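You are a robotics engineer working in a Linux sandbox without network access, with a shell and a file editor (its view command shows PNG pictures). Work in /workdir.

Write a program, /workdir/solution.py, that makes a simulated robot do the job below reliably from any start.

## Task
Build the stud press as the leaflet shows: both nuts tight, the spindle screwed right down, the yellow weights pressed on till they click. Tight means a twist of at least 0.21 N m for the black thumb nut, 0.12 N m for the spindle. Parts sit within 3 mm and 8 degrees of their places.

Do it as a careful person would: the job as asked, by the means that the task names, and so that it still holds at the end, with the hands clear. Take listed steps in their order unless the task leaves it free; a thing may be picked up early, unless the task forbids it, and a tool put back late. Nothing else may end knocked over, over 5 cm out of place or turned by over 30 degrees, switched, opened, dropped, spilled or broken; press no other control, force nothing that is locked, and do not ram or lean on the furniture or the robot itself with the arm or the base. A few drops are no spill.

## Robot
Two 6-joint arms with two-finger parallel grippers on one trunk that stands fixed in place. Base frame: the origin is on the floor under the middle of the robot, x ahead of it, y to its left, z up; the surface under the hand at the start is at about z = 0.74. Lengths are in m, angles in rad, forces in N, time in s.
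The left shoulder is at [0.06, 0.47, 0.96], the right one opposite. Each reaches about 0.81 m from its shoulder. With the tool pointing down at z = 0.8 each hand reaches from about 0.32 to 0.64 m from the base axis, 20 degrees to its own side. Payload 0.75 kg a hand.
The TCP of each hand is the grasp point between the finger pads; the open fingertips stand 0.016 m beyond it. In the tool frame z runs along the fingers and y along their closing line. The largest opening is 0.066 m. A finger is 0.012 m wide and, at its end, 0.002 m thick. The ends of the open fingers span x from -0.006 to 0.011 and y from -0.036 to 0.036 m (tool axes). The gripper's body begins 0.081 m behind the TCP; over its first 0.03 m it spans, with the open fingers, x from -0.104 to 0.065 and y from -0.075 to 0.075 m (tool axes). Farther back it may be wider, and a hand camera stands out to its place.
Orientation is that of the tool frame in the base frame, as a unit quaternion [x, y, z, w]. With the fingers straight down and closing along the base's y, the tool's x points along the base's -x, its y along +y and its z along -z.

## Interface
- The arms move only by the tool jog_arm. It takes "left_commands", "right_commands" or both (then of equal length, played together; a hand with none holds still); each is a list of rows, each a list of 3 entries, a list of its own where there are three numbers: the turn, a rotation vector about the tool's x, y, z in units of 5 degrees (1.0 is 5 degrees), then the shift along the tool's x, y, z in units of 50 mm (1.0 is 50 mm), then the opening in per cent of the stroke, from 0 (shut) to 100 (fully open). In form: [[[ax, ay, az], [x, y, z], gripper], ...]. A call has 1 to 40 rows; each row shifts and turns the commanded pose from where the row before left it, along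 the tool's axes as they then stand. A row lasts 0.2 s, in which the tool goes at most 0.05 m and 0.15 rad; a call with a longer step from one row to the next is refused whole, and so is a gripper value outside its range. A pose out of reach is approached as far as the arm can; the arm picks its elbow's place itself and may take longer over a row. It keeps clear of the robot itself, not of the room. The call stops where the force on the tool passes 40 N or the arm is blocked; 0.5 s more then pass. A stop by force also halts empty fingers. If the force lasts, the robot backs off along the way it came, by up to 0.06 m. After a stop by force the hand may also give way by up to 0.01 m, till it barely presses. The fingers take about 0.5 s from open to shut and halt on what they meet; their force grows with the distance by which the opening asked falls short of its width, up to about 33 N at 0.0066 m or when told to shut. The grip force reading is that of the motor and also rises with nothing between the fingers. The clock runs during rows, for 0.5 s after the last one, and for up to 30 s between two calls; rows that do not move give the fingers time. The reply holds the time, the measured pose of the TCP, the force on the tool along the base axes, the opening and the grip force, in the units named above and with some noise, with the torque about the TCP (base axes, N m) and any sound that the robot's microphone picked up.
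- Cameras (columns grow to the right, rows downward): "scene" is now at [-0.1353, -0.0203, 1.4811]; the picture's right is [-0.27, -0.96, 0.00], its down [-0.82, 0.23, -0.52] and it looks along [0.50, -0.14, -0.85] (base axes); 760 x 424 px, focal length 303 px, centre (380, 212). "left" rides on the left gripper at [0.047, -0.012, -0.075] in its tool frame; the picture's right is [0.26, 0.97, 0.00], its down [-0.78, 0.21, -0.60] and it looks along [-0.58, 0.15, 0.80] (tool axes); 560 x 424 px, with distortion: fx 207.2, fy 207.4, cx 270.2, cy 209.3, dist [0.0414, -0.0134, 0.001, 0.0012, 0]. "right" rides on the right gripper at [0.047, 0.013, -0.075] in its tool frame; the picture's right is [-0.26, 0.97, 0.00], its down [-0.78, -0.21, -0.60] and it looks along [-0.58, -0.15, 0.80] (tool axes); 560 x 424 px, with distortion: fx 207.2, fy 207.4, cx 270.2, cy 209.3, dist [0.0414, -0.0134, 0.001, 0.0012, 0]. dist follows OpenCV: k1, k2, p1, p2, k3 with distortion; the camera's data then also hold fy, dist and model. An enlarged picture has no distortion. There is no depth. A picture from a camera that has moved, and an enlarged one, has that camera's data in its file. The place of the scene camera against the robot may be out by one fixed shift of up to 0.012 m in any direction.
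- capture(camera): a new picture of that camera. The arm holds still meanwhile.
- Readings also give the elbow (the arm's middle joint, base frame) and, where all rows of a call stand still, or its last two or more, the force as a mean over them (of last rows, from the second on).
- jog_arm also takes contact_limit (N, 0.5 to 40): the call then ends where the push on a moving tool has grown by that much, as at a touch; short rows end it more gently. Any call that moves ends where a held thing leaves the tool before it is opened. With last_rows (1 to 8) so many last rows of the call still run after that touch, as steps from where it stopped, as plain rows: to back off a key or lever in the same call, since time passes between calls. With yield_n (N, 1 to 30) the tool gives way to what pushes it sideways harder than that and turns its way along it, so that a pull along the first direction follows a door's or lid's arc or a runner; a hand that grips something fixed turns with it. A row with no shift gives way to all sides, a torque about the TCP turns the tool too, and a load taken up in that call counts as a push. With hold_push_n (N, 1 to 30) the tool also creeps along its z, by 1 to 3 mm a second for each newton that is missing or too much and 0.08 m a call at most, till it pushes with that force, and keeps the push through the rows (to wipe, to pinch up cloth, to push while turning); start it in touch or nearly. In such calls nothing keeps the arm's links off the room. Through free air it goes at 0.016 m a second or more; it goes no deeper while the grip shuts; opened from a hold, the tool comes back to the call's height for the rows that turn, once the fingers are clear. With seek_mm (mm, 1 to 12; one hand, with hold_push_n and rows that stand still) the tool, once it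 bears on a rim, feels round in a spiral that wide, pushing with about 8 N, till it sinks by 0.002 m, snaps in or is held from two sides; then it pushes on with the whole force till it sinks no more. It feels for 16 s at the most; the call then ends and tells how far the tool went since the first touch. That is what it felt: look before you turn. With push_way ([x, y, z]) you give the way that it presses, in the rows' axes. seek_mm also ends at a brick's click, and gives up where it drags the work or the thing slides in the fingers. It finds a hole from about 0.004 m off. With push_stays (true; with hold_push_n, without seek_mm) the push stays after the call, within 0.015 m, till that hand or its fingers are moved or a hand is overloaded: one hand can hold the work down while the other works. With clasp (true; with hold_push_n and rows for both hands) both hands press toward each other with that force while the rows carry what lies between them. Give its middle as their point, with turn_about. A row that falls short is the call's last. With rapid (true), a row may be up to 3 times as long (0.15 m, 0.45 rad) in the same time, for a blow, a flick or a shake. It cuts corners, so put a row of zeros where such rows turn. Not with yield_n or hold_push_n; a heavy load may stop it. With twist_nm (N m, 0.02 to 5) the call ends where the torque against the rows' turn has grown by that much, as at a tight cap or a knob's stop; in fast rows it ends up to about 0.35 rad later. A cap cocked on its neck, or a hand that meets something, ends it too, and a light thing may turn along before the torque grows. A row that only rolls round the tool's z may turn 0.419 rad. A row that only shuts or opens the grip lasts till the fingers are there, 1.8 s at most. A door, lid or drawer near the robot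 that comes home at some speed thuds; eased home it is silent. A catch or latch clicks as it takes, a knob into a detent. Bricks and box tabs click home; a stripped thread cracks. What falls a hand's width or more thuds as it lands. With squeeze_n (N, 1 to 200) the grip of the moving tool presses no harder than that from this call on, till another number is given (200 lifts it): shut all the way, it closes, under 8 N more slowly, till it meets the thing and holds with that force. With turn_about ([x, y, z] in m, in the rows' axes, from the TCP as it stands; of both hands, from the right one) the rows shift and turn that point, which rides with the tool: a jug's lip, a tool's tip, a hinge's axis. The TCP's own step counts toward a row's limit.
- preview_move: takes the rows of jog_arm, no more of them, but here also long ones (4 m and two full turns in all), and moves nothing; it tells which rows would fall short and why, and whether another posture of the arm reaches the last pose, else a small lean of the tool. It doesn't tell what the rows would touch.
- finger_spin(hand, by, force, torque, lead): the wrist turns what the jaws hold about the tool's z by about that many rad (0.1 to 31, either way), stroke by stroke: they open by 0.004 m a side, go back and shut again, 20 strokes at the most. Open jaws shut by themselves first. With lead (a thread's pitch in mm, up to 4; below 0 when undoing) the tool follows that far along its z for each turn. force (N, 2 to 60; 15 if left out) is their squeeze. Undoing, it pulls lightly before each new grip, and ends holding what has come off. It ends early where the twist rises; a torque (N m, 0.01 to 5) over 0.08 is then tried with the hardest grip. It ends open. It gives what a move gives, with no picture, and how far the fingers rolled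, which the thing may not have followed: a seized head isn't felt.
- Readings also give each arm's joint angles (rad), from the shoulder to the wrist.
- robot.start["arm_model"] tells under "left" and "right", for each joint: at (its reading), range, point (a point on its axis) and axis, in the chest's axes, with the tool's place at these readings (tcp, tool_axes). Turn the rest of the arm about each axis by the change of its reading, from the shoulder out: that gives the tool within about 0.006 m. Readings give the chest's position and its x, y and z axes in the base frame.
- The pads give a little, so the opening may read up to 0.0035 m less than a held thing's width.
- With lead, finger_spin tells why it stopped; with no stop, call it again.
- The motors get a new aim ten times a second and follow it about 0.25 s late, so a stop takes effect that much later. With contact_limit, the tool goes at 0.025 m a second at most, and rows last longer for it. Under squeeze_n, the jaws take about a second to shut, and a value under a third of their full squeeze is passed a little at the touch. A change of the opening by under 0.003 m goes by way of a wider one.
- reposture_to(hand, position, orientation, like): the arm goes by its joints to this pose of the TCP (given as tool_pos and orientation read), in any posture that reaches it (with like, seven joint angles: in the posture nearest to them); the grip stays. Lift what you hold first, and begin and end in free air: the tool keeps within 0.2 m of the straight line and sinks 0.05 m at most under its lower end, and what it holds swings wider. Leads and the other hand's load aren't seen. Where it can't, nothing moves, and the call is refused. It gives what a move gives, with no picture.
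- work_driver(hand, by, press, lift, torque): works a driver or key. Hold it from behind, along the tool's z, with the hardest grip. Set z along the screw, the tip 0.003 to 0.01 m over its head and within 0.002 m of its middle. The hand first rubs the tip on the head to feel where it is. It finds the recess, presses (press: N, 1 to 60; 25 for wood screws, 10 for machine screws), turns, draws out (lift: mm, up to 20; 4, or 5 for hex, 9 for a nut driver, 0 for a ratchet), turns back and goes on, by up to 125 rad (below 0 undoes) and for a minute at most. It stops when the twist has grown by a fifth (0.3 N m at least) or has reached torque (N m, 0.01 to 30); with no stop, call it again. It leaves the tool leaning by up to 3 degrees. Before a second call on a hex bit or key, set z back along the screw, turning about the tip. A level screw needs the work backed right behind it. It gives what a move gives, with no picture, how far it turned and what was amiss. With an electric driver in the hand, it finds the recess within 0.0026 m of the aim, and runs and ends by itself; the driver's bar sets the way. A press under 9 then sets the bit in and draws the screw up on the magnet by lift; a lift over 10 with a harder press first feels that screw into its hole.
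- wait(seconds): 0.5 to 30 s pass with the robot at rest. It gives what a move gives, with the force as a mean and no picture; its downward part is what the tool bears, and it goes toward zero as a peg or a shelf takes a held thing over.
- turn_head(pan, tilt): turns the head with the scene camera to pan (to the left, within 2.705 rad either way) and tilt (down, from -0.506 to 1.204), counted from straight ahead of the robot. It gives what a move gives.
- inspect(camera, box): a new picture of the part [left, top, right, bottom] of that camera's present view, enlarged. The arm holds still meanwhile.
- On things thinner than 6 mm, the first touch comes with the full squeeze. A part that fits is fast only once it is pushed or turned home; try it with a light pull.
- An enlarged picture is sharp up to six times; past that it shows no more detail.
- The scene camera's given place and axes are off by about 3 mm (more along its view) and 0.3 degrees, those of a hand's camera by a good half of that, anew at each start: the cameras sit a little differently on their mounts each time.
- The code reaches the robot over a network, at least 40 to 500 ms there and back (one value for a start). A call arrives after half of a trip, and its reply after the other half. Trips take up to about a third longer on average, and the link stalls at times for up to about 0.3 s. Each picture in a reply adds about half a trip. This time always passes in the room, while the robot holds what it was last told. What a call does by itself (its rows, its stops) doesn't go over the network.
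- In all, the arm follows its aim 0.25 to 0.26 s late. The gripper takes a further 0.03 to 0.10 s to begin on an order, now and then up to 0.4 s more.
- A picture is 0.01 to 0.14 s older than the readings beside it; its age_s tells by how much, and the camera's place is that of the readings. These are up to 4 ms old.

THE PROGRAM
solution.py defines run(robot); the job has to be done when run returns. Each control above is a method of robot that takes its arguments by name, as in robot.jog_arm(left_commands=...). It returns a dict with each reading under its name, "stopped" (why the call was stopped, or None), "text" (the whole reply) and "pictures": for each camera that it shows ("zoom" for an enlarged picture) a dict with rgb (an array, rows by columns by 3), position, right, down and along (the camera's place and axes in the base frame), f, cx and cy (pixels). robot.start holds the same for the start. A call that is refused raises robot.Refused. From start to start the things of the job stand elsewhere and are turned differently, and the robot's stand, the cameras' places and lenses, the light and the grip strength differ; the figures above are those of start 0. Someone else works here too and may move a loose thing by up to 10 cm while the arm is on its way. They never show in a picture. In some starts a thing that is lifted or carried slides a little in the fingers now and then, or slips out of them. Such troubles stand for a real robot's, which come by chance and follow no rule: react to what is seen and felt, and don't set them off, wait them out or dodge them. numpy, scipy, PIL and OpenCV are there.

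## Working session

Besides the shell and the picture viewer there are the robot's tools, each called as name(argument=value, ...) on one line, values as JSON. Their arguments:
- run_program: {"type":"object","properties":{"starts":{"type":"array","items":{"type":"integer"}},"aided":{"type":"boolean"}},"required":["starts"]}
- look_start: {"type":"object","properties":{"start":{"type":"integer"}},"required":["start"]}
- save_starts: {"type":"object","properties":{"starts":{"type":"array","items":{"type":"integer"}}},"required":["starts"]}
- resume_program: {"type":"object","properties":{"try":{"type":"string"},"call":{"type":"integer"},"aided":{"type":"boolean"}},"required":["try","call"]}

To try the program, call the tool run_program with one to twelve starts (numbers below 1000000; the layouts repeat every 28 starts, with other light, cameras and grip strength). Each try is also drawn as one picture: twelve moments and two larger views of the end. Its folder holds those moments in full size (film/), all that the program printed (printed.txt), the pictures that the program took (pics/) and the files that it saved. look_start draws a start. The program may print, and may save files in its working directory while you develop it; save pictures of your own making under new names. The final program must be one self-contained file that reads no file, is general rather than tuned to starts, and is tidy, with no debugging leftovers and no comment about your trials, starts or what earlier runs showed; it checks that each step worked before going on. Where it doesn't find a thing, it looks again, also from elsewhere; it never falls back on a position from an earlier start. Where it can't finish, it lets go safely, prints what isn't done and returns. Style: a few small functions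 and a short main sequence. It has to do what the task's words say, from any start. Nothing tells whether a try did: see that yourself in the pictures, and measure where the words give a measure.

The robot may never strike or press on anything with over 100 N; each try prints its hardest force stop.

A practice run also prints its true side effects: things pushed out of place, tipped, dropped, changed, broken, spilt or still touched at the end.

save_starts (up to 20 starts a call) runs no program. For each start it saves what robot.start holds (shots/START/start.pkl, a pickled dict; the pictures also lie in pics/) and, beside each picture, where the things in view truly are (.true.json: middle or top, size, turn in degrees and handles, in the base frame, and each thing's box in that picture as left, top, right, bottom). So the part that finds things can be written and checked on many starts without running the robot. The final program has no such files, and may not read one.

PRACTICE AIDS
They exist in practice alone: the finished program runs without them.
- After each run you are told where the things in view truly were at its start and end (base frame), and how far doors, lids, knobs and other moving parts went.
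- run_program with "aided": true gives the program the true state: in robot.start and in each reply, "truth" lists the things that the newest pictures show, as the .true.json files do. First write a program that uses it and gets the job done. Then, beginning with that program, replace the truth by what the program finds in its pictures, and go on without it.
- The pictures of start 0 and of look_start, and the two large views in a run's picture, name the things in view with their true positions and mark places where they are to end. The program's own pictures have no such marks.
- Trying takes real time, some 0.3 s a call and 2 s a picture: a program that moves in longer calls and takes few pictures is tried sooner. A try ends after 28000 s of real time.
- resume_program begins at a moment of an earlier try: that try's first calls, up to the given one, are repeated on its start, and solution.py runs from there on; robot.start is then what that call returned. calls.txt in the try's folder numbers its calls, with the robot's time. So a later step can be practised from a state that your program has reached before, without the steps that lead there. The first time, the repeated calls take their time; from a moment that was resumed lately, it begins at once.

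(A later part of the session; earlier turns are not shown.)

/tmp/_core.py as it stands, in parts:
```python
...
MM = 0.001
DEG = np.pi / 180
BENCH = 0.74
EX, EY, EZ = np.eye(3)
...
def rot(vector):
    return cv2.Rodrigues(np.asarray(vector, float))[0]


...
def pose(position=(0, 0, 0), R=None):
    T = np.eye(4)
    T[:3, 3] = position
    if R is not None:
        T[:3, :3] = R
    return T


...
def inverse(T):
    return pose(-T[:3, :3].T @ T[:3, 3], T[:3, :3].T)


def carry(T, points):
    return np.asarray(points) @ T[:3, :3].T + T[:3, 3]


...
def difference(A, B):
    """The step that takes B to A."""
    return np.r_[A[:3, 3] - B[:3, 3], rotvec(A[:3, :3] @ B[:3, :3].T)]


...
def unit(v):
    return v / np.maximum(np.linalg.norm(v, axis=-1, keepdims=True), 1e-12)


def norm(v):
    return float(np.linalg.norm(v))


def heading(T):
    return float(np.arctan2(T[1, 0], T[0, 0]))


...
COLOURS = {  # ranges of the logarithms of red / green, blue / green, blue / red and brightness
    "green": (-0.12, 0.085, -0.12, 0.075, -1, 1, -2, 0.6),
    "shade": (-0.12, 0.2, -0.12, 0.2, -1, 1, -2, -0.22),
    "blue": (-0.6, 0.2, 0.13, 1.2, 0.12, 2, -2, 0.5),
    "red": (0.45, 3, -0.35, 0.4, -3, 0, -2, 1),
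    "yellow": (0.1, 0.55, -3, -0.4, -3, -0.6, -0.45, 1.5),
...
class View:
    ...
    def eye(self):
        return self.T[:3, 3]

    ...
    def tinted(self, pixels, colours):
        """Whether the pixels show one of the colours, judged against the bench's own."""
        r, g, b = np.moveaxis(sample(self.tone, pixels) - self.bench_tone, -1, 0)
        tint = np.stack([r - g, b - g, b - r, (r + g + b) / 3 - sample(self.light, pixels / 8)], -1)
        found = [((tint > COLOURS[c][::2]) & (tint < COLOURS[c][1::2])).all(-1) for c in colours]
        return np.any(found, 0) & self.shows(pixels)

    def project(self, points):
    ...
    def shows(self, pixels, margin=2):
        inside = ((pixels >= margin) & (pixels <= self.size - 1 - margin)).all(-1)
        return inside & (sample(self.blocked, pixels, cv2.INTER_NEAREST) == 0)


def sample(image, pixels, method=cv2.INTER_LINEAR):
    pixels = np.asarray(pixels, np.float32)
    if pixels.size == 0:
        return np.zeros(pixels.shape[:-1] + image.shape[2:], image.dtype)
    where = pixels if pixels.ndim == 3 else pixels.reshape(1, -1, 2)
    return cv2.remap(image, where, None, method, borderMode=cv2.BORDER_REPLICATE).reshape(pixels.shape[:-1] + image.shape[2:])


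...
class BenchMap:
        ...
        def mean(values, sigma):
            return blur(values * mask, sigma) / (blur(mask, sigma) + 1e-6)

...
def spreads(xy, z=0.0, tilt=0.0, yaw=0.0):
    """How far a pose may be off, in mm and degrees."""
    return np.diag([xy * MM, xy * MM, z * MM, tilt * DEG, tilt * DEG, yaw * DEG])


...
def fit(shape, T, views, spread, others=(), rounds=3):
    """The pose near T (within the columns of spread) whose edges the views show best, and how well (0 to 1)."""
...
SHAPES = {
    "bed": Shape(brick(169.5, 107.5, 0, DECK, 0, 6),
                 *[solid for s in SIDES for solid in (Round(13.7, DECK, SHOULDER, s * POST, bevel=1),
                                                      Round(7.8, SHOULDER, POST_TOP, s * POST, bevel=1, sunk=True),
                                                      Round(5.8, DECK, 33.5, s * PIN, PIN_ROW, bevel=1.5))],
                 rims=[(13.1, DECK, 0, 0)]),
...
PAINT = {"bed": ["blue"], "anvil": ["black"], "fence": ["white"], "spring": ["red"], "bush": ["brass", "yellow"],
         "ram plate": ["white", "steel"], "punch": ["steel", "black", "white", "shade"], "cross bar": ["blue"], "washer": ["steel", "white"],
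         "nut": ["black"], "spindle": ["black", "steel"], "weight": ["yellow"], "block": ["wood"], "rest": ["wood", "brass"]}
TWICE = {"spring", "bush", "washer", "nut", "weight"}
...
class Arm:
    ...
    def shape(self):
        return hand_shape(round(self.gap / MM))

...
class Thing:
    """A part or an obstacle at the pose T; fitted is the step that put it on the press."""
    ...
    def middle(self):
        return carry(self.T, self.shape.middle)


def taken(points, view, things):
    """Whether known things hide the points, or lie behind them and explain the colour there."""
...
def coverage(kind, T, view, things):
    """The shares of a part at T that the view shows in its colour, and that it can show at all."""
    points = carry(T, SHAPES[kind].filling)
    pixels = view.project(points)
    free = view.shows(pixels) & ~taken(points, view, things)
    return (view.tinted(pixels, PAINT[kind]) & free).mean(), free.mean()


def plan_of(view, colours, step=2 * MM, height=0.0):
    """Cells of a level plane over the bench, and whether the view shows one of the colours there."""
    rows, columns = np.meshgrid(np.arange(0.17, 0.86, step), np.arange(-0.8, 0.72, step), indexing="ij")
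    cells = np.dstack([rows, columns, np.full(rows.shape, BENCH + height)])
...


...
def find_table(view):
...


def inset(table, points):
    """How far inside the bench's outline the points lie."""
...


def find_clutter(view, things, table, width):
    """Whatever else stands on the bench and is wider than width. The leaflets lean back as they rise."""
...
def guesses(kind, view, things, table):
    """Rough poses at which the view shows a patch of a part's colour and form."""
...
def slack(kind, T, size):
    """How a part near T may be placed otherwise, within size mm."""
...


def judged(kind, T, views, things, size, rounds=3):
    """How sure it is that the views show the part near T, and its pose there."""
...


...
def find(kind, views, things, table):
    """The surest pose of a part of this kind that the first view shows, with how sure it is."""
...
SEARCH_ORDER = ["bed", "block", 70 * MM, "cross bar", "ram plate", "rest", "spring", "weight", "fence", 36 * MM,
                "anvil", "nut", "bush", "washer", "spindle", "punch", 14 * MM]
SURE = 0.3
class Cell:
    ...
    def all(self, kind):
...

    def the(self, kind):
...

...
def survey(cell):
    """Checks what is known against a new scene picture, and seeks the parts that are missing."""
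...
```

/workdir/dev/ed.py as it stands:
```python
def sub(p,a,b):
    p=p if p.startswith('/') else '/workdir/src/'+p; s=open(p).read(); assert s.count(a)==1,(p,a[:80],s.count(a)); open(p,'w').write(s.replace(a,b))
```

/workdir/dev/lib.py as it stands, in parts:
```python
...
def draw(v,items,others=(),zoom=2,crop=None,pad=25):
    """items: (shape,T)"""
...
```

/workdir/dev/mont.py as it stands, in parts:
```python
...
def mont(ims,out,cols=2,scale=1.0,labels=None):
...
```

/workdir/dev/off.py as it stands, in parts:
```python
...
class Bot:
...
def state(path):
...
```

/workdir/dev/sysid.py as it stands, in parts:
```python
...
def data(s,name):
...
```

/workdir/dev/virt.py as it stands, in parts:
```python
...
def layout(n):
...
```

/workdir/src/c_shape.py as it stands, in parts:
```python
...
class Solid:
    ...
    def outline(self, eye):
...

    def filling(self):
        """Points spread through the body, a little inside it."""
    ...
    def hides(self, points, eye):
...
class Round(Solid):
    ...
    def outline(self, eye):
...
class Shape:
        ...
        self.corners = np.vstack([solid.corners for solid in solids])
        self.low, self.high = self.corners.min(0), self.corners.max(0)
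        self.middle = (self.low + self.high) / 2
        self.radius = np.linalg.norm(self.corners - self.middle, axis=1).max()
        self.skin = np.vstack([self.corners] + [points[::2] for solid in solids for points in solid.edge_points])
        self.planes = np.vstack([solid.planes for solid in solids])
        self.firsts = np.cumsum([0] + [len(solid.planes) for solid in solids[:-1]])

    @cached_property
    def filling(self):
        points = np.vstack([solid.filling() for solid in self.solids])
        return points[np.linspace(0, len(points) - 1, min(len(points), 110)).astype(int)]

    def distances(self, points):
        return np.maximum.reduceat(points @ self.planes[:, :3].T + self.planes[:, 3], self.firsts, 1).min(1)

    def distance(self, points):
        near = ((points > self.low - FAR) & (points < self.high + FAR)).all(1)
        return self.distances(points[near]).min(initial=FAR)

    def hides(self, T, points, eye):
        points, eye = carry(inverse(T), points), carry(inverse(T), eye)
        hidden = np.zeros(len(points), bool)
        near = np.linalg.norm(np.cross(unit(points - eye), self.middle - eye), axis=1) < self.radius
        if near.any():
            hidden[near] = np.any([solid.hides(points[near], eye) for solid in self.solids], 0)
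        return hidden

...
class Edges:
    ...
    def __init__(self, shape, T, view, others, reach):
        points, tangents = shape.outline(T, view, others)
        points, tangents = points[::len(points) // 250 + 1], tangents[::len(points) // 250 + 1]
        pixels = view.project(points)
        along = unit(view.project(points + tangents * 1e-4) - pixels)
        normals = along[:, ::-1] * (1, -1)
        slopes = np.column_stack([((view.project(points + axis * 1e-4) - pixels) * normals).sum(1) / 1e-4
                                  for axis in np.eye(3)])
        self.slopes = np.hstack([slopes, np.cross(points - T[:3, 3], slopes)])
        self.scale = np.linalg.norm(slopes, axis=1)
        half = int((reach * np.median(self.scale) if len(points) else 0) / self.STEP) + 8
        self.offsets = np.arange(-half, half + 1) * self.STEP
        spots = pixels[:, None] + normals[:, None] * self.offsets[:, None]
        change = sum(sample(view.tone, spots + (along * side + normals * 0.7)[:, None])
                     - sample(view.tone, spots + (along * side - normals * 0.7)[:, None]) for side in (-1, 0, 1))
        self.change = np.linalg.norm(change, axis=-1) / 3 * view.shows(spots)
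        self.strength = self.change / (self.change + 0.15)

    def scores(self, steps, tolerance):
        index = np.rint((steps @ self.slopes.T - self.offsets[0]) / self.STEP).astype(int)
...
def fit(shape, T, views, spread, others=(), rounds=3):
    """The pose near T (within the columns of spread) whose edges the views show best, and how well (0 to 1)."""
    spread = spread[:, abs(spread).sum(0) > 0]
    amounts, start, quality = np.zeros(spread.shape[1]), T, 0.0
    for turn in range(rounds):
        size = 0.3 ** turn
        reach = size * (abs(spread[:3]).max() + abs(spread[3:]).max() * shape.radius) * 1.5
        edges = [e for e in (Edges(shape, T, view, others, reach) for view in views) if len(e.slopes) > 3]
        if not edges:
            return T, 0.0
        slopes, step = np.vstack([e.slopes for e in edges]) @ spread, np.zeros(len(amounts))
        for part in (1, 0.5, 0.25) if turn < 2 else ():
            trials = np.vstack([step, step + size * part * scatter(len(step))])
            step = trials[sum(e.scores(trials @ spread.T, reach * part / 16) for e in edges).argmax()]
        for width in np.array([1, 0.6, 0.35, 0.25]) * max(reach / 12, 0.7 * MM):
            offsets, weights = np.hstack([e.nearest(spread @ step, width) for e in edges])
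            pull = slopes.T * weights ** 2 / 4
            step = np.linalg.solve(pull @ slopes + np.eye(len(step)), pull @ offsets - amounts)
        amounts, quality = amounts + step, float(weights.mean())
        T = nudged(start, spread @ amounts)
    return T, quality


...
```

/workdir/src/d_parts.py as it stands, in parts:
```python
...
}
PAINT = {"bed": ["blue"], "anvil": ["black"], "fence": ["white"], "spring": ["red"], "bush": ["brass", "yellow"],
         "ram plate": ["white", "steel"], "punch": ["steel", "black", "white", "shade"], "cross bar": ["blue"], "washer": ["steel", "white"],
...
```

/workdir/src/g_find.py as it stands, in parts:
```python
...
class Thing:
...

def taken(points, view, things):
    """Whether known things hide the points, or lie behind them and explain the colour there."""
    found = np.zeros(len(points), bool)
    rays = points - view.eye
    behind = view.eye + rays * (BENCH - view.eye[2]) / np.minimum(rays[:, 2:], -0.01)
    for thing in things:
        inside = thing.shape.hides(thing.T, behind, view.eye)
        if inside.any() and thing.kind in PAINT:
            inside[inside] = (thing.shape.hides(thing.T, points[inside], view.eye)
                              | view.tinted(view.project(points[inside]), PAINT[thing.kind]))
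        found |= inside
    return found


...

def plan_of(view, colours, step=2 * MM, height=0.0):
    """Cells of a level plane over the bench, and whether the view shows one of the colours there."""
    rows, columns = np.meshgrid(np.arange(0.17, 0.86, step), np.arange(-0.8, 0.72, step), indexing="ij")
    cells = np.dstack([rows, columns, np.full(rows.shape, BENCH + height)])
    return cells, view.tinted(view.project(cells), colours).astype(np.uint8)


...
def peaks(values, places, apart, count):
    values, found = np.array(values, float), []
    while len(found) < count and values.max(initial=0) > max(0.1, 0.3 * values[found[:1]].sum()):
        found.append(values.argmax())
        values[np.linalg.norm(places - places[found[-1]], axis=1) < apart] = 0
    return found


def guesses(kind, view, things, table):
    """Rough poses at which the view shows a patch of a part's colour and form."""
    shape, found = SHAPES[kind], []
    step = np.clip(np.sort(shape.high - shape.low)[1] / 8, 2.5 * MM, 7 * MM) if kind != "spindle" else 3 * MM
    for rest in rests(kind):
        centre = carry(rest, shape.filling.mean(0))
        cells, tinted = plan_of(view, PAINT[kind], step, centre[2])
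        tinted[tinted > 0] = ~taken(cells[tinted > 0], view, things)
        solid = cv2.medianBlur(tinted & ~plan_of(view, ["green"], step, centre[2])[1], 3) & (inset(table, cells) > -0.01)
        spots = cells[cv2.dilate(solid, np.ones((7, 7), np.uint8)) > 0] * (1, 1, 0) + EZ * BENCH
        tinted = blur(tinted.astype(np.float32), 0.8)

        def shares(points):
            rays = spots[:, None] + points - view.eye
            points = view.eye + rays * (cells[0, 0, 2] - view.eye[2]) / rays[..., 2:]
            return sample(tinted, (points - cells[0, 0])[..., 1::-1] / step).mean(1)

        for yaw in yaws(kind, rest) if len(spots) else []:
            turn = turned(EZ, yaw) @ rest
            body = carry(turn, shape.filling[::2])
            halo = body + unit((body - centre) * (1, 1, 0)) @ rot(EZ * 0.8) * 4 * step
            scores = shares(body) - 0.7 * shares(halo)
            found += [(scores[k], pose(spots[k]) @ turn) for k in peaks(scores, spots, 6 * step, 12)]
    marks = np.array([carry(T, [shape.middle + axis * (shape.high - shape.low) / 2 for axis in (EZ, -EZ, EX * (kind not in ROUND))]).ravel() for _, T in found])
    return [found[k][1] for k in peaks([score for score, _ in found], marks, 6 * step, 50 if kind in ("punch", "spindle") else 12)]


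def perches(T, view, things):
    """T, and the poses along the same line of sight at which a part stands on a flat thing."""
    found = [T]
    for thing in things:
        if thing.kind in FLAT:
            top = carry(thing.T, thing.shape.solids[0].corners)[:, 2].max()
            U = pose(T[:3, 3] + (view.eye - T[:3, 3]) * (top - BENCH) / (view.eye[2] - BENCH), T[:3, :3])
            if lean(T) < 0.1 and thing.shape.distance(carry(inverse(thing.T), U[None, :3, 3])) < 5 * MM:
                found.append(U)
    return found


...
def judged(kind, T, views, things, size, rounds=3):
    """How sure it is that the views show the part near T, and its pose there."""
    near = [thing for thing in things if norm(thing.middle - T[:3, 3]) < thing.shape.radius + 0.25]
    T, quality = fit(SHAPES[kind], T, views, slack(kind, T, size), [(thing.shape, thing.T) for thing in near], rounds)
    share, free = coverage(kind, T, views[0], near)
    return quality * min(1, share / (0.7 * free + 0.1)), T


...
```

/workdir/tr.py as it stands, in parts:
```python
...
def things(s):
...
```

View /workdir/pics/m.png

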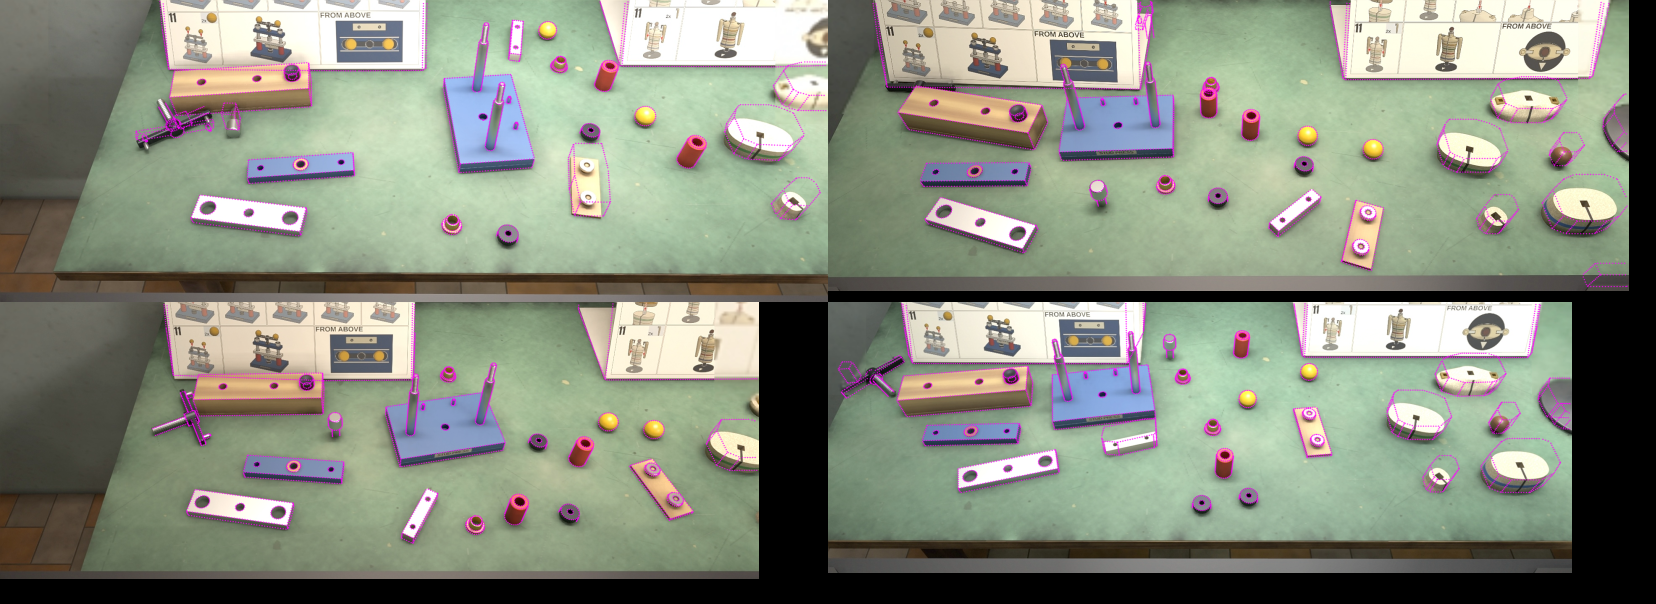

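```bash
cd /workdir; cat > dev/t_survey.py <<'E'
"""finder on the first logged survey of runs: t_survey.py run_start ..."""
from off import *
NAMES={'bed':'press bed','anvil':'black anvil die','fence':'white fence bar','ram plate':'ram plate','punch':'steel punch die','cross bar':'blue cross bar','spring':'red rubber spring','bush':'brass guide bush','washer':'thick washer','nut':'black thumb nut','spindle':'spindle','weight':'yellow fly weight','rest':'washer rest'}
def first(run):
    if run.isdigit():
        import data; w,v,tr=data.survey(int(run)); return v,find_table(w),tr
    c=state(sorted(glob.glob(f'/workdir/runs/{run}/s*_survey.pkl'))[0][len('/workdir/runs/'):-4]); return c.views[0],c.table,c.truth
if __name__=='__main__':
  for run in sys.argv[1:]:
    v,table,tr=first(run); t0=time.time(); off=None; things=[]; line=run
    for kind in SEARCH_ORDER:
        if kind not in SHAPES:
            c=find_clutter(v,things,table,kind); things+=c; line+=f' [{len(c)}]'; continue
        line+=f' |{kind[:3]}'
        for n in range(1+(kind in TWICE)):
            q,T=find(kind,[v],things,table)
            if T is None: line+=' none'; continue
            m=carry(T,SHAPES[kind].middle)
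            if off is None: off=np.array(tr['press bed'][0]['centre'])-m if tr else 0
            d=min([norm((np.array(t['centre'])-m-off)[:2]) for t in tr.get(NAMES.get(kind),[])],default=0)/MM
            if q>SURE: things.append(Thing(kind,T))
            line+=f" {q*100:.0f}"+(f"!{d:.0f}" if d>6 and kind!='weight' else '')
    print(line,f'{time.time()-t0:.0f}s'); sys.stdout.flush()
    cv2.imwrite(f'pics/f{run}.png',draw(v,[(t.shape,t.T) for t in things],zoom=1)[:,100:,::-1])
E
cat > dev/par.sh <<'E'
#!/bin/bash
# par.sh script args... : splits args over two processes
cd /workdir; s=$1; shift; a=(); b=(); i=0; for x in "$@"; do if ((i++%2)); then b+=($x); else a+=($x); fi; done
./py $s "${a[@]}" > /tmp/o1 2>&1 & ./py $s "${b[@]}" > /tmp/o2 2>&1; wait; tail -qn 40 /tmp/o1 /tmp/o2 | cut -c1-${W:-260}
E
chmod +x dev/par.sh; dev/par.sh dev/t_survey.py 029_start{0,1,2,3,4,5,6,7}; dev/par.sh dev/t_survey.py 0 4 8 9 10 11 12 13
```

```text
029_start0 |bed 59 |blo 50 [2] |cro 53 |ram 50 |res 6 |spr 44 43 |wei 39 34 |fen 40 [3] |anv 38 |nut 48 47 |bus 50 48 |was 32!623 24!531 |spi 21!182 |pun 31!120 [3] 19s
029_start2 |bed 55 |blo 50 [2] |cro 55 |ram 53 |res 60 |spr 50 45 |wei 44 42 |fen 59 [1] |anv 41 |nut 52 50 |bus 56 51 |was 48 47 |spi 51 |pun 48 [0] 18s
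029_start4 |bed 51 |blo 52 [2] |cro 49 |ram 50 |res 13!314 |spr 45 32 |wei 41 26 |fen 25 [5] |anv 34 |nut 45 44 |bus 49 47 |was 31!312 29!785 |spi 11!35 |pun 36!514 [6] 16s
029_start6 |bed 46 |blo 41 [2] |cro 50 |ram 49 |res 56 |spr 44 39 |wei 38 37 |fen 34 [2] |anv 34 |nut 52 50 |bus 47 33 |was 46 41 |spi 38 |pun 41 [2] 19s
029_start1 |bed 59 |blo 60 [2] |cro 59 |ram 68 |res 50 |spr 52 50 |wei 46 43 |fen 55 [3] |anv 55 |nut 64 54 |bus 57 54 |was 58 55 |spi 30!938 |pun 51 [4] 20s
029_start3 |bed 58 |blo 57 [2] |cro 60 |ram 60 |res 50 |spr 55 52 |wei 49 46 |fen 65 [2] |anv 55 |nut 58 56 |bus 57 50 |was 60 55 |spi 53 |pun 59!8 [1] 19s
029_start5 |bed 61 |blo 60 [2] |cro 59 |ram 63 |res 63 |spr 53 52 |wei 62 57 |fen 55 [0] |anv 65 |nut 65 64 |bus 55 55 |was 57 50 |spi 50 |pun 52 [1] 20s
029_start7 |bed 58 |blo 56 [2] |cro 54 |ram 65 |res 57 |spr 47 42 |wei 43 42 |fen 73 [1] |anv 49 |nut 58 50 |bus 57 50 |was 64 63 |spi 28!180 |pun 43!212 [3] 17s
0 |bed 56 |blo 43 [2] |cro 55 |ram 58 |res 63 |spr 46 46 |wei 48 40 |fen 42 [2] |anv 39 |nut 51 47 |bus 53 48 |was 48 48 |spi 44 |pun 36 [1] 18s
8 |bed 62 |blo 59 [2] |cro 63 |ram 69 |res 66 |spr 55 53 |wei 55 51 |fen 50 [3] |anv 59 |nut 59 58 |bus 54 54 |was 58 55 |spi 57 |pun 44 [3] 20s
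10 |bed 57 |blo 58 [2] |cro 58 |ram 64 |res 57 |spr 54 45 |wei 53 52 |fen 53 [2] |anv 48 |nut 54 51 |bus 56 52 |was 47 47 |spi 44 |pun 48 [3] 19s
12 |bed 59 |blo 56 [2] |cro 67 |ram 69 |res 54 |spr 54 53 |wei 57 54 |fen 49 [2] |anv 60 |nut 67 65 |bus 66 55 |was 68 57 |spi 44 |pun 42 [2] 15s
4 |bed 38 |blo 51 [3] |cro 52 |ram 43 |res 70 |spr 56 51 |wei 55 42 |fen 29 [3] |anv 49 |nut 50 49 |bus 51 50 |was 50 50 |spi 23!31 |pun 50 [5] 20s
9 |bed 51 |blo 55 [2] |cro 63 |ram 60 |res 67 |spr 58 54 |wei 68 57 |fen 56 [3] |anv 52 |nut 54 51 |bus 51 50 |was 51 50 |spi 36 |pun 45 [3] 17s
11 |bed 47 |blo 54 [2] |cro 59 |ram 53 |res 75 |spr 62 62 |wei 62 57 |fen 66 [2] |anv 64 |nut 57 52 |bus 63 55 |was 67 63 |spi 51 |pun 55 [3] 19s
13 |bed 60 |blo 50 [2] |cro 60 |ram 65 |res 66 |spr 48 48 |wei 50 48 |fen 59 [4] |anv 52 |nut 53 52 |bus 59 51 |was 56 56 |spi 58 |pun 36 [3] 11s
```

```bash
cd /workdir; cat > /tmp/a.py <<'E'
from t_survey import *
np.set_printoptions(precision=2,suppress=True,linewidth=190)
def tint(v,pixels):
    r, g, b = np.moveaxis(sample(v.tone, pixels) - v.bench_tone, -1, 0)
    return np.stack([r - g, b - g, b - r, (r + g + b) / 3 - sample(v.light, pixels / 8)], -1)
rows={}
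for s in (0,1,2,3,4,5,6,7):
    lay=pickle.load(open(f'pics/lay{s}.pkl','rb'))
    for run in (f'029_start{s}',str(s)):
        v,table,tr=first(run)
        bed=[T for k,T,c in lay['things'] if k=='bed'][0]
        b=fit(SHAPES['bed'],bed,[v],spreads(15,0,0,3))[0]; off=b[:3,3]-bed[:3,3]
        for k,T,c in lay['things']:
            if k in('rest','fence','anvil','weight','punch','block'):
                T=pose(off)@T; T,q=fit(SHAPES[k],T,[v],slack(k,T,5)); px=v.project(carry(T,SHAPES[k].filling)); t=tint(v,px)
                rows.setdefault(k,[]).append(f'{run[-6:]:7s} q {q:.2f} cov {v.tinted(px,PAINT[k]).mean():.2f} {np.median(t,0)} rgb {np.median(sample(v.rgb,px),0)} bench {np.exp(v.bench_tone)-20}')
for k in ('rest','fence'):
    print(k); print('\n'.join(rows[k]))
print({k:COLOURS[k] for k in ('wood','brass','white')})
E
./py /tmp/a.py 2>&1 | tail -40
```

```text
rest
start0  q 0.58 cov 0.85 [ 0.19 -0.07 -0.27  0.19] rgb [254.  232.  174.5] bench [159.71 184.1  149.42]
0       q 0.63 cov 0.86 [ 0.2  -0.08 -0.29  0.19] rgb [255. 233. 174.] bench [159.19 183.54 148.97]
start1  q 0.50 cov 0.82 [ 0.3  -0.07 -0.37  0.24] rgb [237.5 192.5 140. ] bench [148.75 169.08 132.68]
1       q 0.53 cov 0.79 [ 0.3  -0.06 -0.37  0.23] rgb [236.  191.  140.5] bench [148.9  169.25 132.75]
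start2  q 0.60 cov 0.89 [ 0.33 -0.12 -0.46  0.18] rgb [202.  161.5 112.5] bench [126.36 141.7  109.07]
2       q 0.62 cov 0.87 [ 0.33 -0.11 -0.46  0.18] rgb [202.5 161.  113. ] bench [126.52 141.96 109.28]
start3  q 0.50 cov 0.91 [ 0.33 -0.1  -0.45  0.2 ] rgb [201.5 141.5  93. ] bench [127.76 130.74  95.72]
3       q 0.65 cov 0.86 [ 0.33 -0.11 -0.45  0.17] rgb [203.5 144.   94. ] bench [127.93 131.    95.92]
start4  q 0.62 cov 0.83 [ 0.28 -0.08 -0.38  0.22] rgb [249.  216.5 163. ] bench [142.24 172.91 141.96]
4       q 0.70 cov 0.81 [ 0.3  -0.08 -0.38  0.22] rgb [246.5 216.  161. ] bench [142.24 172.8  141.91]
start5  q 0.63 cov 0.85 [ 0.33 -0.1  -0.45  0.18] rgb [139.  121.5  85. ] bench [ 84.64 107.68  84.39]
5       q 0.59 cov 0.85 [ 0.33 -0.1  -0.45  0.19] rgb [137.5 123.   85.5] bench [ 85.04 108.23  84.8 ]
start6  q 0.56 cov 0.81 [ 0.31 -0.08 -0.39  0.24] rgb [232.5 199.  146.5] bench [132.02 155.71 127.54]
6       q 0.70 cov 0.82 [ 0.31 -0.08 -0.41  0.22] rgb [233.5 196.  147. ] bench [131.26 154.86 126.75]
start7  q 0.57 cov 0.84 [ 0.33 -0.09 -0.43  0.21] rgb [201.5 167.  126. ] bench [114.85 137.2  116.02]
7       q 0.70 cov 0.75 [ 0.32 -0.1  -0.43  0.18] rgb [201.  164.5 127.5] bench [115.17 137.55 116.33]
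fence
start0  q 0.40 cov 0.85 [0.13 0.18 0.06 0.41] rgb [255.  255.  254.5] bench [159.71 184.1  149.42]
0       q 0.42 cov 0.86 [0.13 0.19 0.06 0.42] rgb [255. 255. 255.] bench [159.19 183.54 148.97]
start1  q 0.58 cov 0.76 [0.11 0.21 0.1  0.47] rgb [255. 255. 254.] bench [148.75 169.08 132.68]
1       q 0.60 cov 0.76 [0.11 0.21 0.1  0.47] rgb [255. 255. 255.] bench [148.9  169.25 132.75]
start2  q 0.59 cov 0.87 [0.1  0.22 0.12 0.63] rgb [255. 255. 254.] bench [126.36 141.7  109.07]
2       q 0.60 cov 0.87 [0.1  0.23 0.13 0.62] rgb [255. 255. 255.] bench [126.52 141.96 109.28]
start3  q 0.69 cov 0.75 [0.02 0.12 0.1  0.67] rgb [254. 255. 217.] bench [127.76 130.74  95.72]
3       q 0.74 cov 0.75 [0.02 0.12 0.1  0.65] rgb [255. 255. 217.] bench [127.93 131.    95.92]
start4  q 0.34 cov 0.60 [ 0.17  0.17 -0.01  0.44] rgb [254. 254. 253.] bench [142.24 172.91 141.96]
4       q 0.35 cov 0.63 [0.17 0.17 0.   0.44] rgb [255. 255. 255.] bench [142.24 172.8  141.91]
start5  q 0.69 cov 0.63 [ 0.18  0.09 -0.09  0.77] rgb [249. 253. 224.] bench [ 84.64 107.68  84.39]
5       q 0.68 cov 0.63 [ 0.19  0.1  -0.09  0.77] rgb [249.5 255.  227. ] bench [ 85.04 108.23  84.8 ]
start6  q 0.43 cov 0.63 [0.15 0.16 0.01 0.55] rgb [253.  253.  250.5] bench [132.02 155.71 127.54]
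6       q 0.47 cov 0.63 [0.15 0.16 0.02 0.54] rgb [255. 255. 255.] bench [131.26 154.86 126.75]
start7  q 0.73 cov 0.89 [ 0.16  0.08 -0.08  0.73] rgb [255. 254. 236.] bench [114.85 137.2  116.02]
7       q 0.77 cov 0.89 [ 0.16  0.08 -0.08  0.72] rgb [255. 253. 235.] bench [115.17 137.55 116.33]
{'wood': (0.22, 0.55, -0.3, 0.03, -0.8, -0.25, -0.8, 0.8), 'brass': (0.11, 0.6, -0.9, 0.06, -1.3, -0.1, -2, 0.8), 'white': (-0.1, 0.33, -0.08, 0.33, -0.35, 0.3, 0.3, 2)}
```

```bash
cd /workdir; cat > /tmp/a.py <<'E'
from t_survey import *
np.set_printoptions(precision=1,suppress=True,linewidth=190)
for s,kind in ((0,'rest'),(4,'rest'),(4,'fence')):
    lay=pickle.load(open(f'pics/lay{s}.pkl','rb'))
    v,table,tr=first(f'029_start{s}'); things=[]
    for k in SEARCH_ORDER[:5]:
        if k not in SHAPES: things+=find_clutter(v,things,table,k)
        else: things.append(Thing(k,find(k,[v],things,table)[1]))
    print(s,kind,[(T[:3,3]/MM,round(heading(T)/DEG)) for k,T,c in lay['things'] if k==kind], things[0].T[:3,3]/MM,[T[:3,3]/MM for k,T,c in lay['things'] if k=='bed'])
    for T in guesses(kind,v,things,table)[:8]:
        q,U=judged(kind,T,[v],things,8,1); q2,V=judged(kind,U,[v],things,8); print('  ',T[:3,3]/MM,round(heading(T)/DEG),'%.2f %.2f'%(q,q2),V[:3,3]/MM,round(heading(V)/DEG),np.round(coverage(kind,V,v,things),2).tolist())
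E
./py /tmp/a.py 2>&1 | tail -40
```

```text
0 rest [(array([ 388.9, -278.8,  740. ]), -9)] [ 492.7 -128.5  740. ] [array([ 503.2, -141.6,  740. ])]
   [ 225.7 -393.7  740. ] 60 0.12 0.06 [ 235.6 -402.3  740. ] 59 [0.45, 0.95]
   [225.7 221.3 740. ] 60 0.11 0.04 [244.3 224.6 740. ] 68 [0.32, 1.0]
   [ 225.7 -238.7  740. ] 60 0.11 0.05 [ 238. -249.  740.] 59 [0.45, 0.98]
   [ 225.7 -203.7  740. ] 60 0.09 0.05 [ 240.9 -206.6  740. ] 63 [0.41, 0.99]
   [225.7 191.3 740. ] 60 0.13 0.07 [236.2 199.5 740. ] 61 [0.48, 0.99]
   [ 225.7 -173.7  740. ] 60 0.11 0.06 [ 236.8 -178.2  740. ] 60 [0.48, 0.98]
   [ 225.7 -143.7  740. ] 60 0.11 0.06 [ 234.7 -162.9  740. ] 60 [0.48, 0.97]
   [225.7 -83.7 740. ] 60 0.10 0.05 [240.9 -92.5 740. ] 65 [0.41, 1.0]
4 rest [(array([ 463.2, -216. ,  740. ]), -174)] [514.2 145.9 740. ] [array([529.3, 139.7, 740. ])]
   [ 554.  -494.6  740. ] 80 0.19 0.12 [ 566.8 -499.2  740. ] 89 [0.72, 1.0]
   [227.3 460.7 740. ] 70 0.10 0.05 [244.3 443.3 740. ] 66 [0.43, 1.0]
   [230.7 286.3 740. ] 60 0.12 0.08 [237.3 275.5 740. ] 72 [0.66, 1.0]
   [ 230.7 -173.7  740. ] 60 0.08 0.05 [ 249.  -185.8  740. ] 65 [0.39, 1.0]
   [230.7 -98.7 740. ] 60 0.10 0.10 [ 234.7 -113.2  740. ] 79 [0.74, 1.0]
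   [ 235.7 -488.7  740. ] 60 0.09 0.06 [ 244.8 -498.1  740. ] 59 [0.45, 1.0]
   [ 235.7 -458.7  740. ] 60 0.08 0.05 [ 250.8 -472.2  740. ] 64 [0.38, 1.0]
   [ 235.7 -428.7  740. ] 60 0.10 0.04 [ 255.6 -444.4  740. ] 71 [0.29, 1.0]
4 fence [(array([432.2,  86. , 740. ]), 104)] [514.2 145.9 740. ] [array([529.3, 139.7, 740. ])]
   [424.9  92.4 740. ] 100 0.29 0.25 [418.2  91.2 740. ] 106 [0.6, 1.0]
   [ 369.9 -510.1  740. ] 80 0.10 0.08 [ 359.5 -505.3  740. ] 88 [0.38, 1.0]
   [ 572.4 -497.5  740. ] 70 0.17 0.15 [ 582.  -513.3  740. ] 68 [0.78, 1.0]
   [ 487.4 -400.   740. ] 60 0.15 0.14 [ 490.3 -388.2  740. ] 65 [0.91, 1.0]
   [ 564.9 -485.1  740. ] 90 0.09 0.02 [ 545.6 -481.9  740. ] 81 [0.1, 1.0]
   [ 577.4 -510.   740. ] 60 0.18 0.14 [ 582.9 -510.7  740. ] 68 [0.75, 1.0]
   [419.9 112.4 740. ] 100 0.14 0.25 [418.2  91.3 740. ] 106 [0.6, 1.0]
   [ 469.9 -367.5  740. ] 60 0.08 0.08 [ 454.6 -374.3  740. ] 73 [0.42, 1.0]
```

```bash
cd /workdir; cat > /tmp/a.py <<'E'
from t_survey import *
v,table,tr=first(f'029_start0'); things=[]
for k in SEARCH_ORDER[:5]:
    if k not in SHAPES: things+=find_clutter(v,things,table,k)
    else: things.append(Thing(k,find(k,[v],things,table)[1]))
cells,t=plan_of(v,PAINT['rest'],5*MM,0.002); t2=t.copy(); t2[t2>0]=~taken(cells[t2>0],v,things)
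ins=(inset(table,cells)>-0.01).astype(np.uint8)
im=np.dstack([t*255,t2*255,ins*120])[::-1,::-1]
cv2.imwrite('pics/m.png',cv2.resize(im,None,fx=2.5,fy=2.5,interpolation=0)); print([(x.kind,x.middle.round(2)) for x in things])
E
./py /tmp/a.py 2>&1 | tail -40
```

```text
[('bed', array([ 0.49, -0.13,  0.82])), ('block', array([0.55, 0.24, 0.76])), ('obstacle', array([0.8 , 0.18, 0.86])), ('obstacle', array([ 0.8 , -0.56,  0.86])), ('cross bar', array([0.41, 0.14, 0.75])), ('ram plate', array([0.33, 0.2 , 0.75]))]
```

View /workdir/pics/m.png

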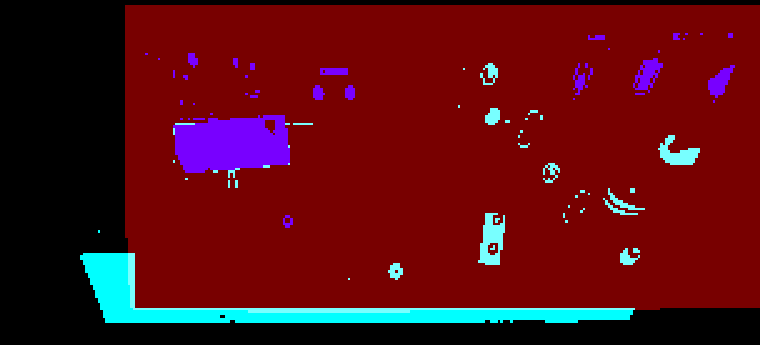

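```bash
cd /workdir; cat > /tmp/e.py <<'E'
from ed import sub
sub('c_shape.py','''    def distances(self, points):
        return np.maximum.reduceat''','''    @cached_property
    def halo(self):
        points = self.low - 9 * MM + (self.high - self.low + 18 * MM) * qmc.Halton(3, scramble=False).random(3000)
        return points[abs(self.distances(points) - 7 * MM) < 2 * MM][:130]

    def around(self, T, eye):
        """Points that the eye sees just outside the outline."""
        points = carry(T, self.halo)
        return points[~self.hides(T, 2 * points - eye, eye)]

    def distances(self, points):
        return np.maximum.reduceat''')
sub('c_shape.py','''        self.strength = self.change / (self.change + 0.15)
''','''        self.strength = self.change / (self.change + 0.15)
        self.glaring = (sample(view.rgb, spots[:, half - 3:half + 4]) > 240).all((1, 2))
''')
sub('c_shape.py','''        amounts, quality = amounts + step, float(weights.mean())
''','''        glaring = np.hstack([e.glaring for e in edges])
        amounts, quality = amounts + step, float(np.where(glaring, np.maximum(weights, 0.35), weights).mean())
''')
sub('g_find.py','''    found = np.zeros(len(points), bool)
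    rays = points - view.eye
    behind = view.eye + rays * (BENCH - view.eye[2]) / np.minimum(rays[:, 2:], -0.01)
    for thing in things:
        inside = thing.shape.hides(thing.T, behind, view.eye)
''','''    found = np.zeros(len(points), bool)
    for thing in things:
        inside = thing.shape.hides(thing.T, behind(points, view), view.eye)
''')
sub('g_find.py','''def taken(points, view, things):''','''def behind(points, view):
    """Where the lines of sight through the points meet the bench's level."""
    rays = points - view.eye
    return view.eye + rays * (BENCH - view.eye[2]) / np.minimum(rays[:, 2:], -0.01)


def taken(points, view, things):''')
sub('g_find.py','''def plan_of(view''','''def apartness(kind, T, view, things):
    """The share of a part's surroundings that shows the bench or other parts."""
    points = SHAPES[kind].around(T, view.eye)
    pixels = view.project(points)
    fine = view.tinted(pixels, ["green", "shade"])
    for thing in things:
        fine |= thing.shape.hides(thing.T, behind(points, view), view.eye) & (thing.kind in SHAPES)
    return (fine.sum() + 1) / (view.shows(pixels).sum() + 2)


def plan_of(view''')
sub('g_find.py','''        tinted[tinted > 0] = ~taken(cells[tinted > 0], view, things)
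        solid = cv2.medianBlur(tinted & ~plan_of(view, ["green"], step, centre[2])[1], 3) & (inset(table, cells) > -0.01)
''','''        tinted[tinted > 0] = ~taken(cells[tinted > 0], view, things) & (inset(table, cells[tinted > 0]) > 0)
        solid = cv2.medianBlur(tinted & ~plan_of(view, ["green"], step, centre[2])[1], 3)
''')
sub('g_find.py','''            body = carry(turn, shape.filling[::2])
            halo = body + unit((body - centre) * (1, 1, 0)) @ rot(EZ * 0.8) * 4 * step
            scores = shares(body) - 0.7 * shares(halo)
''','''            scores = shares(carry(turn, shape.filling[::2])) - 0.7 * shares(shape.around(turn, view.eye - spots.mean(0)))
''')
sub('g_find.py','''50 if kind in ("punch", "spindle") else 12)]''','''50 if kind in ("punch", "spindle") else 16)]''')
sub('g_find.py','''    while len(found) < count and values.max(initial=0) > max(0.1, 0.3 * values[found[:1]].sum()):''','''    while len(found) < count and values.max(initial=0) > 0.1:''')
sub('g_find.py','''                found.append(U)
    return found''','''                found = [U] + found * bool(thing.shape.distance(carry(inverse(thing.T), T[None, :3, 3] + EZ * 5 * MM)) > 2 * MM)
    return found''')
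sub('g_find.py','''    return quality * min(1, share / (0.7 * free + 0.1)), T''','''    return quality * min(1, share / (0.7 * free + 0.1)) * min(1, apartness(kind, T, views[0], near) / 0.7), T''')
sub('d_parts.py','''"fence": ["white"],''','''"fence": ["white", "steel"],''')
sub('/workdir/dev/t_survey.py','''    print(line,f''','''        if os.environ.get('FALSE') and kind not in('bed','block'): line+=' (%.0f)'%(100*find(kind,[v],things,table)[0])
    print(line,f''')
E
./py /tmp/e.py; FALSE=1 W=300 dev/par.sh dev/t_survey.py 029_start{0,1,2,3,4,5,6,7} 8 9 10 11 12 13
```

```text
029_start0 |bed 59 |blo 47 [2] |cro 53 (0) |ram 50 (11) |res 58 (13) |spr 44 43 (0) |wei 39 34 (0) |fen 40 (28) [2] |anv 39 (20) |nut 48 47 (22) |bus 48 50 (16) |was 44 40 (32) |spi 43 (18) |pun 39 (27) [1] 31s
029_start2 |bed 55 |blo 50 [2] |cro 55 (0) |ram 53 (13) |res 60 (23) |spr 50 45 (0) |wei 44 42 (0) |fen 59 (19) [1] |anv 41 (19) |nut 51 50 (17) |bus 55 51 (31) |was 48 47 (31) |spi 51 (20) |pun 49 (24) [0] 31s
029_start4 |bed 44 |blo 52 [2] |cro 49 (2) |ram 50 (6) |res 62 (16) |spr 45 32 (5) |wei 40 26 (26) |fen 34 (20) [4] |anv 35 (25) |nut 45 44 (10) |bus 49 47 (33) |was 44 42 (30) |spi 26 (26) |pun 45 (32) [5] 35s
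029_start6 |bed 46 |blo 41 [2] |cro 50 (0) |ram 49 (9) |res 56 (17) |spr 44 39 (26) |wei 38 37 (0) |fen 43 (13) [2] |anv 34 (21) |nut 52 50 (18) |bus 47 38 (32) |was 46 41 (26) |spi 38 (17) |pun 41 (17) [2] 32s
8 |bed 62 |blo 59 [2] |cro 63 (3) |ram 69 (10) |res 66 (22) |spr 55 53 (5) |wei 55 51 (0) |fen 65 (20) [3] |anv 59 (33) |nut 59 58 (26) |bus 54 54 (32) |was 58 56 (35) |spi 50 (18) |pun 44 (36) [3] 39s
10 |bed 57 |blo 58 [2] |cro 58 (1) |ram 64 (8) |res 57 (20) |spr 54 45 (7) |wei 53 52 (0) |fen 58 (15) [2] |anv 48 (36) |nut 54 51 (22) |bus 56 52 (30) |was 47 47 (34) |spi 44 (15) |pun 48 (13) [3] 38s
12 |bed 59 |blo 56 [2] |cro 67 (0) |ram 69 (9) |res 54 (21) |spr 54 53 (0) |wei 57 53 (0) |fen 53 (26) [2] |anv 60 (33) |nut 67 65 (25) |bus 66 55 (22) |was 68 57 (38) |spi 44 (21) |pun 31!595 (19) [3] 42s
029_start1 |bed 59 |blo 60 [2] |cro 59 (3) |ram 68 (9) |res 50 (15) |spr 52 50 (5) |wei 46 43 (0) |fen 58 (14) [3] |anv 55 (30) |nut 64 54 (12) |bus 57 54 (31) |was 58 55 (34) |spi 3!53 (3) |pun 51 (32) [4] 32s
029_start3 |bed 58 |blo 55 [2] |cro 60 (0) |ram 60 (11) |res 50 (20) |spr 55 52 (0) |wei 49 46 (0) |fen 69 (14) [2] |anv 55 (34) |nut 58 56 (24) |bus 57 50 (17) |was 60 55 (35) |spi 52 (20) |pun 48 (17) [1] 32s
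029_start5 |bed 61 |blo 60 [2] |cro 59 (0) |ram 63 (48) |res 63 (10) |spr 53 52 (2) |wei 62 57 (4) |fen 64 (39) [0] |anv 65 (30) |nut 65 64 (21) |bus 55 55 (15) |was 57 50 (39) |spi 54 (6) |pun 51 (23) [1] 43s
029_start7 |bed 58 |blo 56 [2] |cro 54 (0) |ram 65 (13) |res 57 (18) |spr 46 42 (0) |wei 43 42 (0) |fen 73 (20) [1] |anv 49 (35) |nut 58 50 (25) |bus 57 50 (17) |was 64 63 (38) |spi 19!157 (19) |pun 43!216 (29) [3] 34s
9 |bed 50 |blo 55 [2] |cro 63 (3) |ram 60 (8) |res 67 (20) |spr 58 54 (4) |wei 68 57 (0) |fen 58 (15) [3] |anv 52 (35) |nut 54 51 (16) |bus 51 50 (28) |was 51 50 (35) |spi 43 (24) |pun 45 (30) [3] 31s
11 |bed 47 |blo 54 [2] |cro 59 (1) |ram 53 (9) |res 75 (22) |spr 62 62 (6) |wei 62 57 (0) |fen 70 (17) [2] |anv 64 (34) |nut 58 52 (26) |bus 63 55 (30) |was 67 63 (30) |spi 18!685 (18) |pun 55 (43) [4] 42s
13 |bed 60 |blo 50 [2] |cro 60 (3) |ram 65 (13) |res 66 (20) |spr 48 48 (5) |wei 50 48 (0) |fen 60 (16) [4] |anv 52 (55) |nut 53 52 (22) |bus 59 51 (29) |was 56 56 (30) |spi 54 (14) |pun 38 (13) [3] 37s
```

```bash
cd /workdir; cat > /tmp/a.py <<'E'
from t_survey import *
np.set_printoptions(precision=1,suppress=True,linewidth=190)
ims=[]
for s,kind,run in ((11,'spindle','11'),(12,'punch','12'),(7,'punch','029_start7'),(4,'spindle','029_start4')):
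    import virt
    lay=virt.layout(s)
    v,table,tr=first(run); things=[]
    for k in SEARCH_ORDER:
        if k==kind: break
        if k not in SHAPES: things+=find_clutter(v,things,table,k)
        else:
            for _ in range(1+(k in TWICE)):
                q,T=find(k,[v],things,table)
                if q>0.25: things.append(Thing(k,T))
    T=pose(things[0].T[:3,3]-lay.bed.T[:3,3])@lay.the(kind).T
    q,T=judged(kind,T,[v],things,5); m=carry(T,SHAPES[kind].middle); print(s,kind,'true',m/MM,'%.2f'%q,np.round(coverage(kind,T,v,things),2).tolist(),round(apartness(kind,T,v,things),2))
    for i,G in enumerate(guesses(kind,v,things,table)):
        d=carry(G,SHAPES[kind].middle)-m
        if norm(d)<0.025:
            q,U=judged(kind,G,[v],things,8,1); q2,V=judged(kind,U,[v],things,8); print('  ',i,d/MM,round(norm(difference(G,T)[3:])/DEG),'%.2f %.2f'%(q,q2))
    ims.append(draw(v,[(SHAPES[kind],T)],zoom=2,crop=(330,250),pad=50))
mont(ims,'pics/m.png',4)
E
./py /tmp/a.py 2>&1 | tail -50
```

```text
11 spindle true [561.6 345.8 749.7] 0.51 [0.59, 0.81] 0.97
   38 [-8.6 -2.7  9.9] 31 0.20 0.20
12 punch true [418.3 187.  765. ] 0.42 [0.7, 1.0] 0.99
7 punch true [440.  92. 765.] 0.35 [0.7, 1.0] 0.99
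4 spindle true [552.9 544.2 749.8] 0.28 [0.65, 1.0] 0.99
   9 [5.6 3.9 1. ] 8 0.28 0.26
   15 [-10.3  -8.2   9.9] 31 0.28 0.22
   49 [22.3  2.9  9.9] 111 0.27 0.15
```

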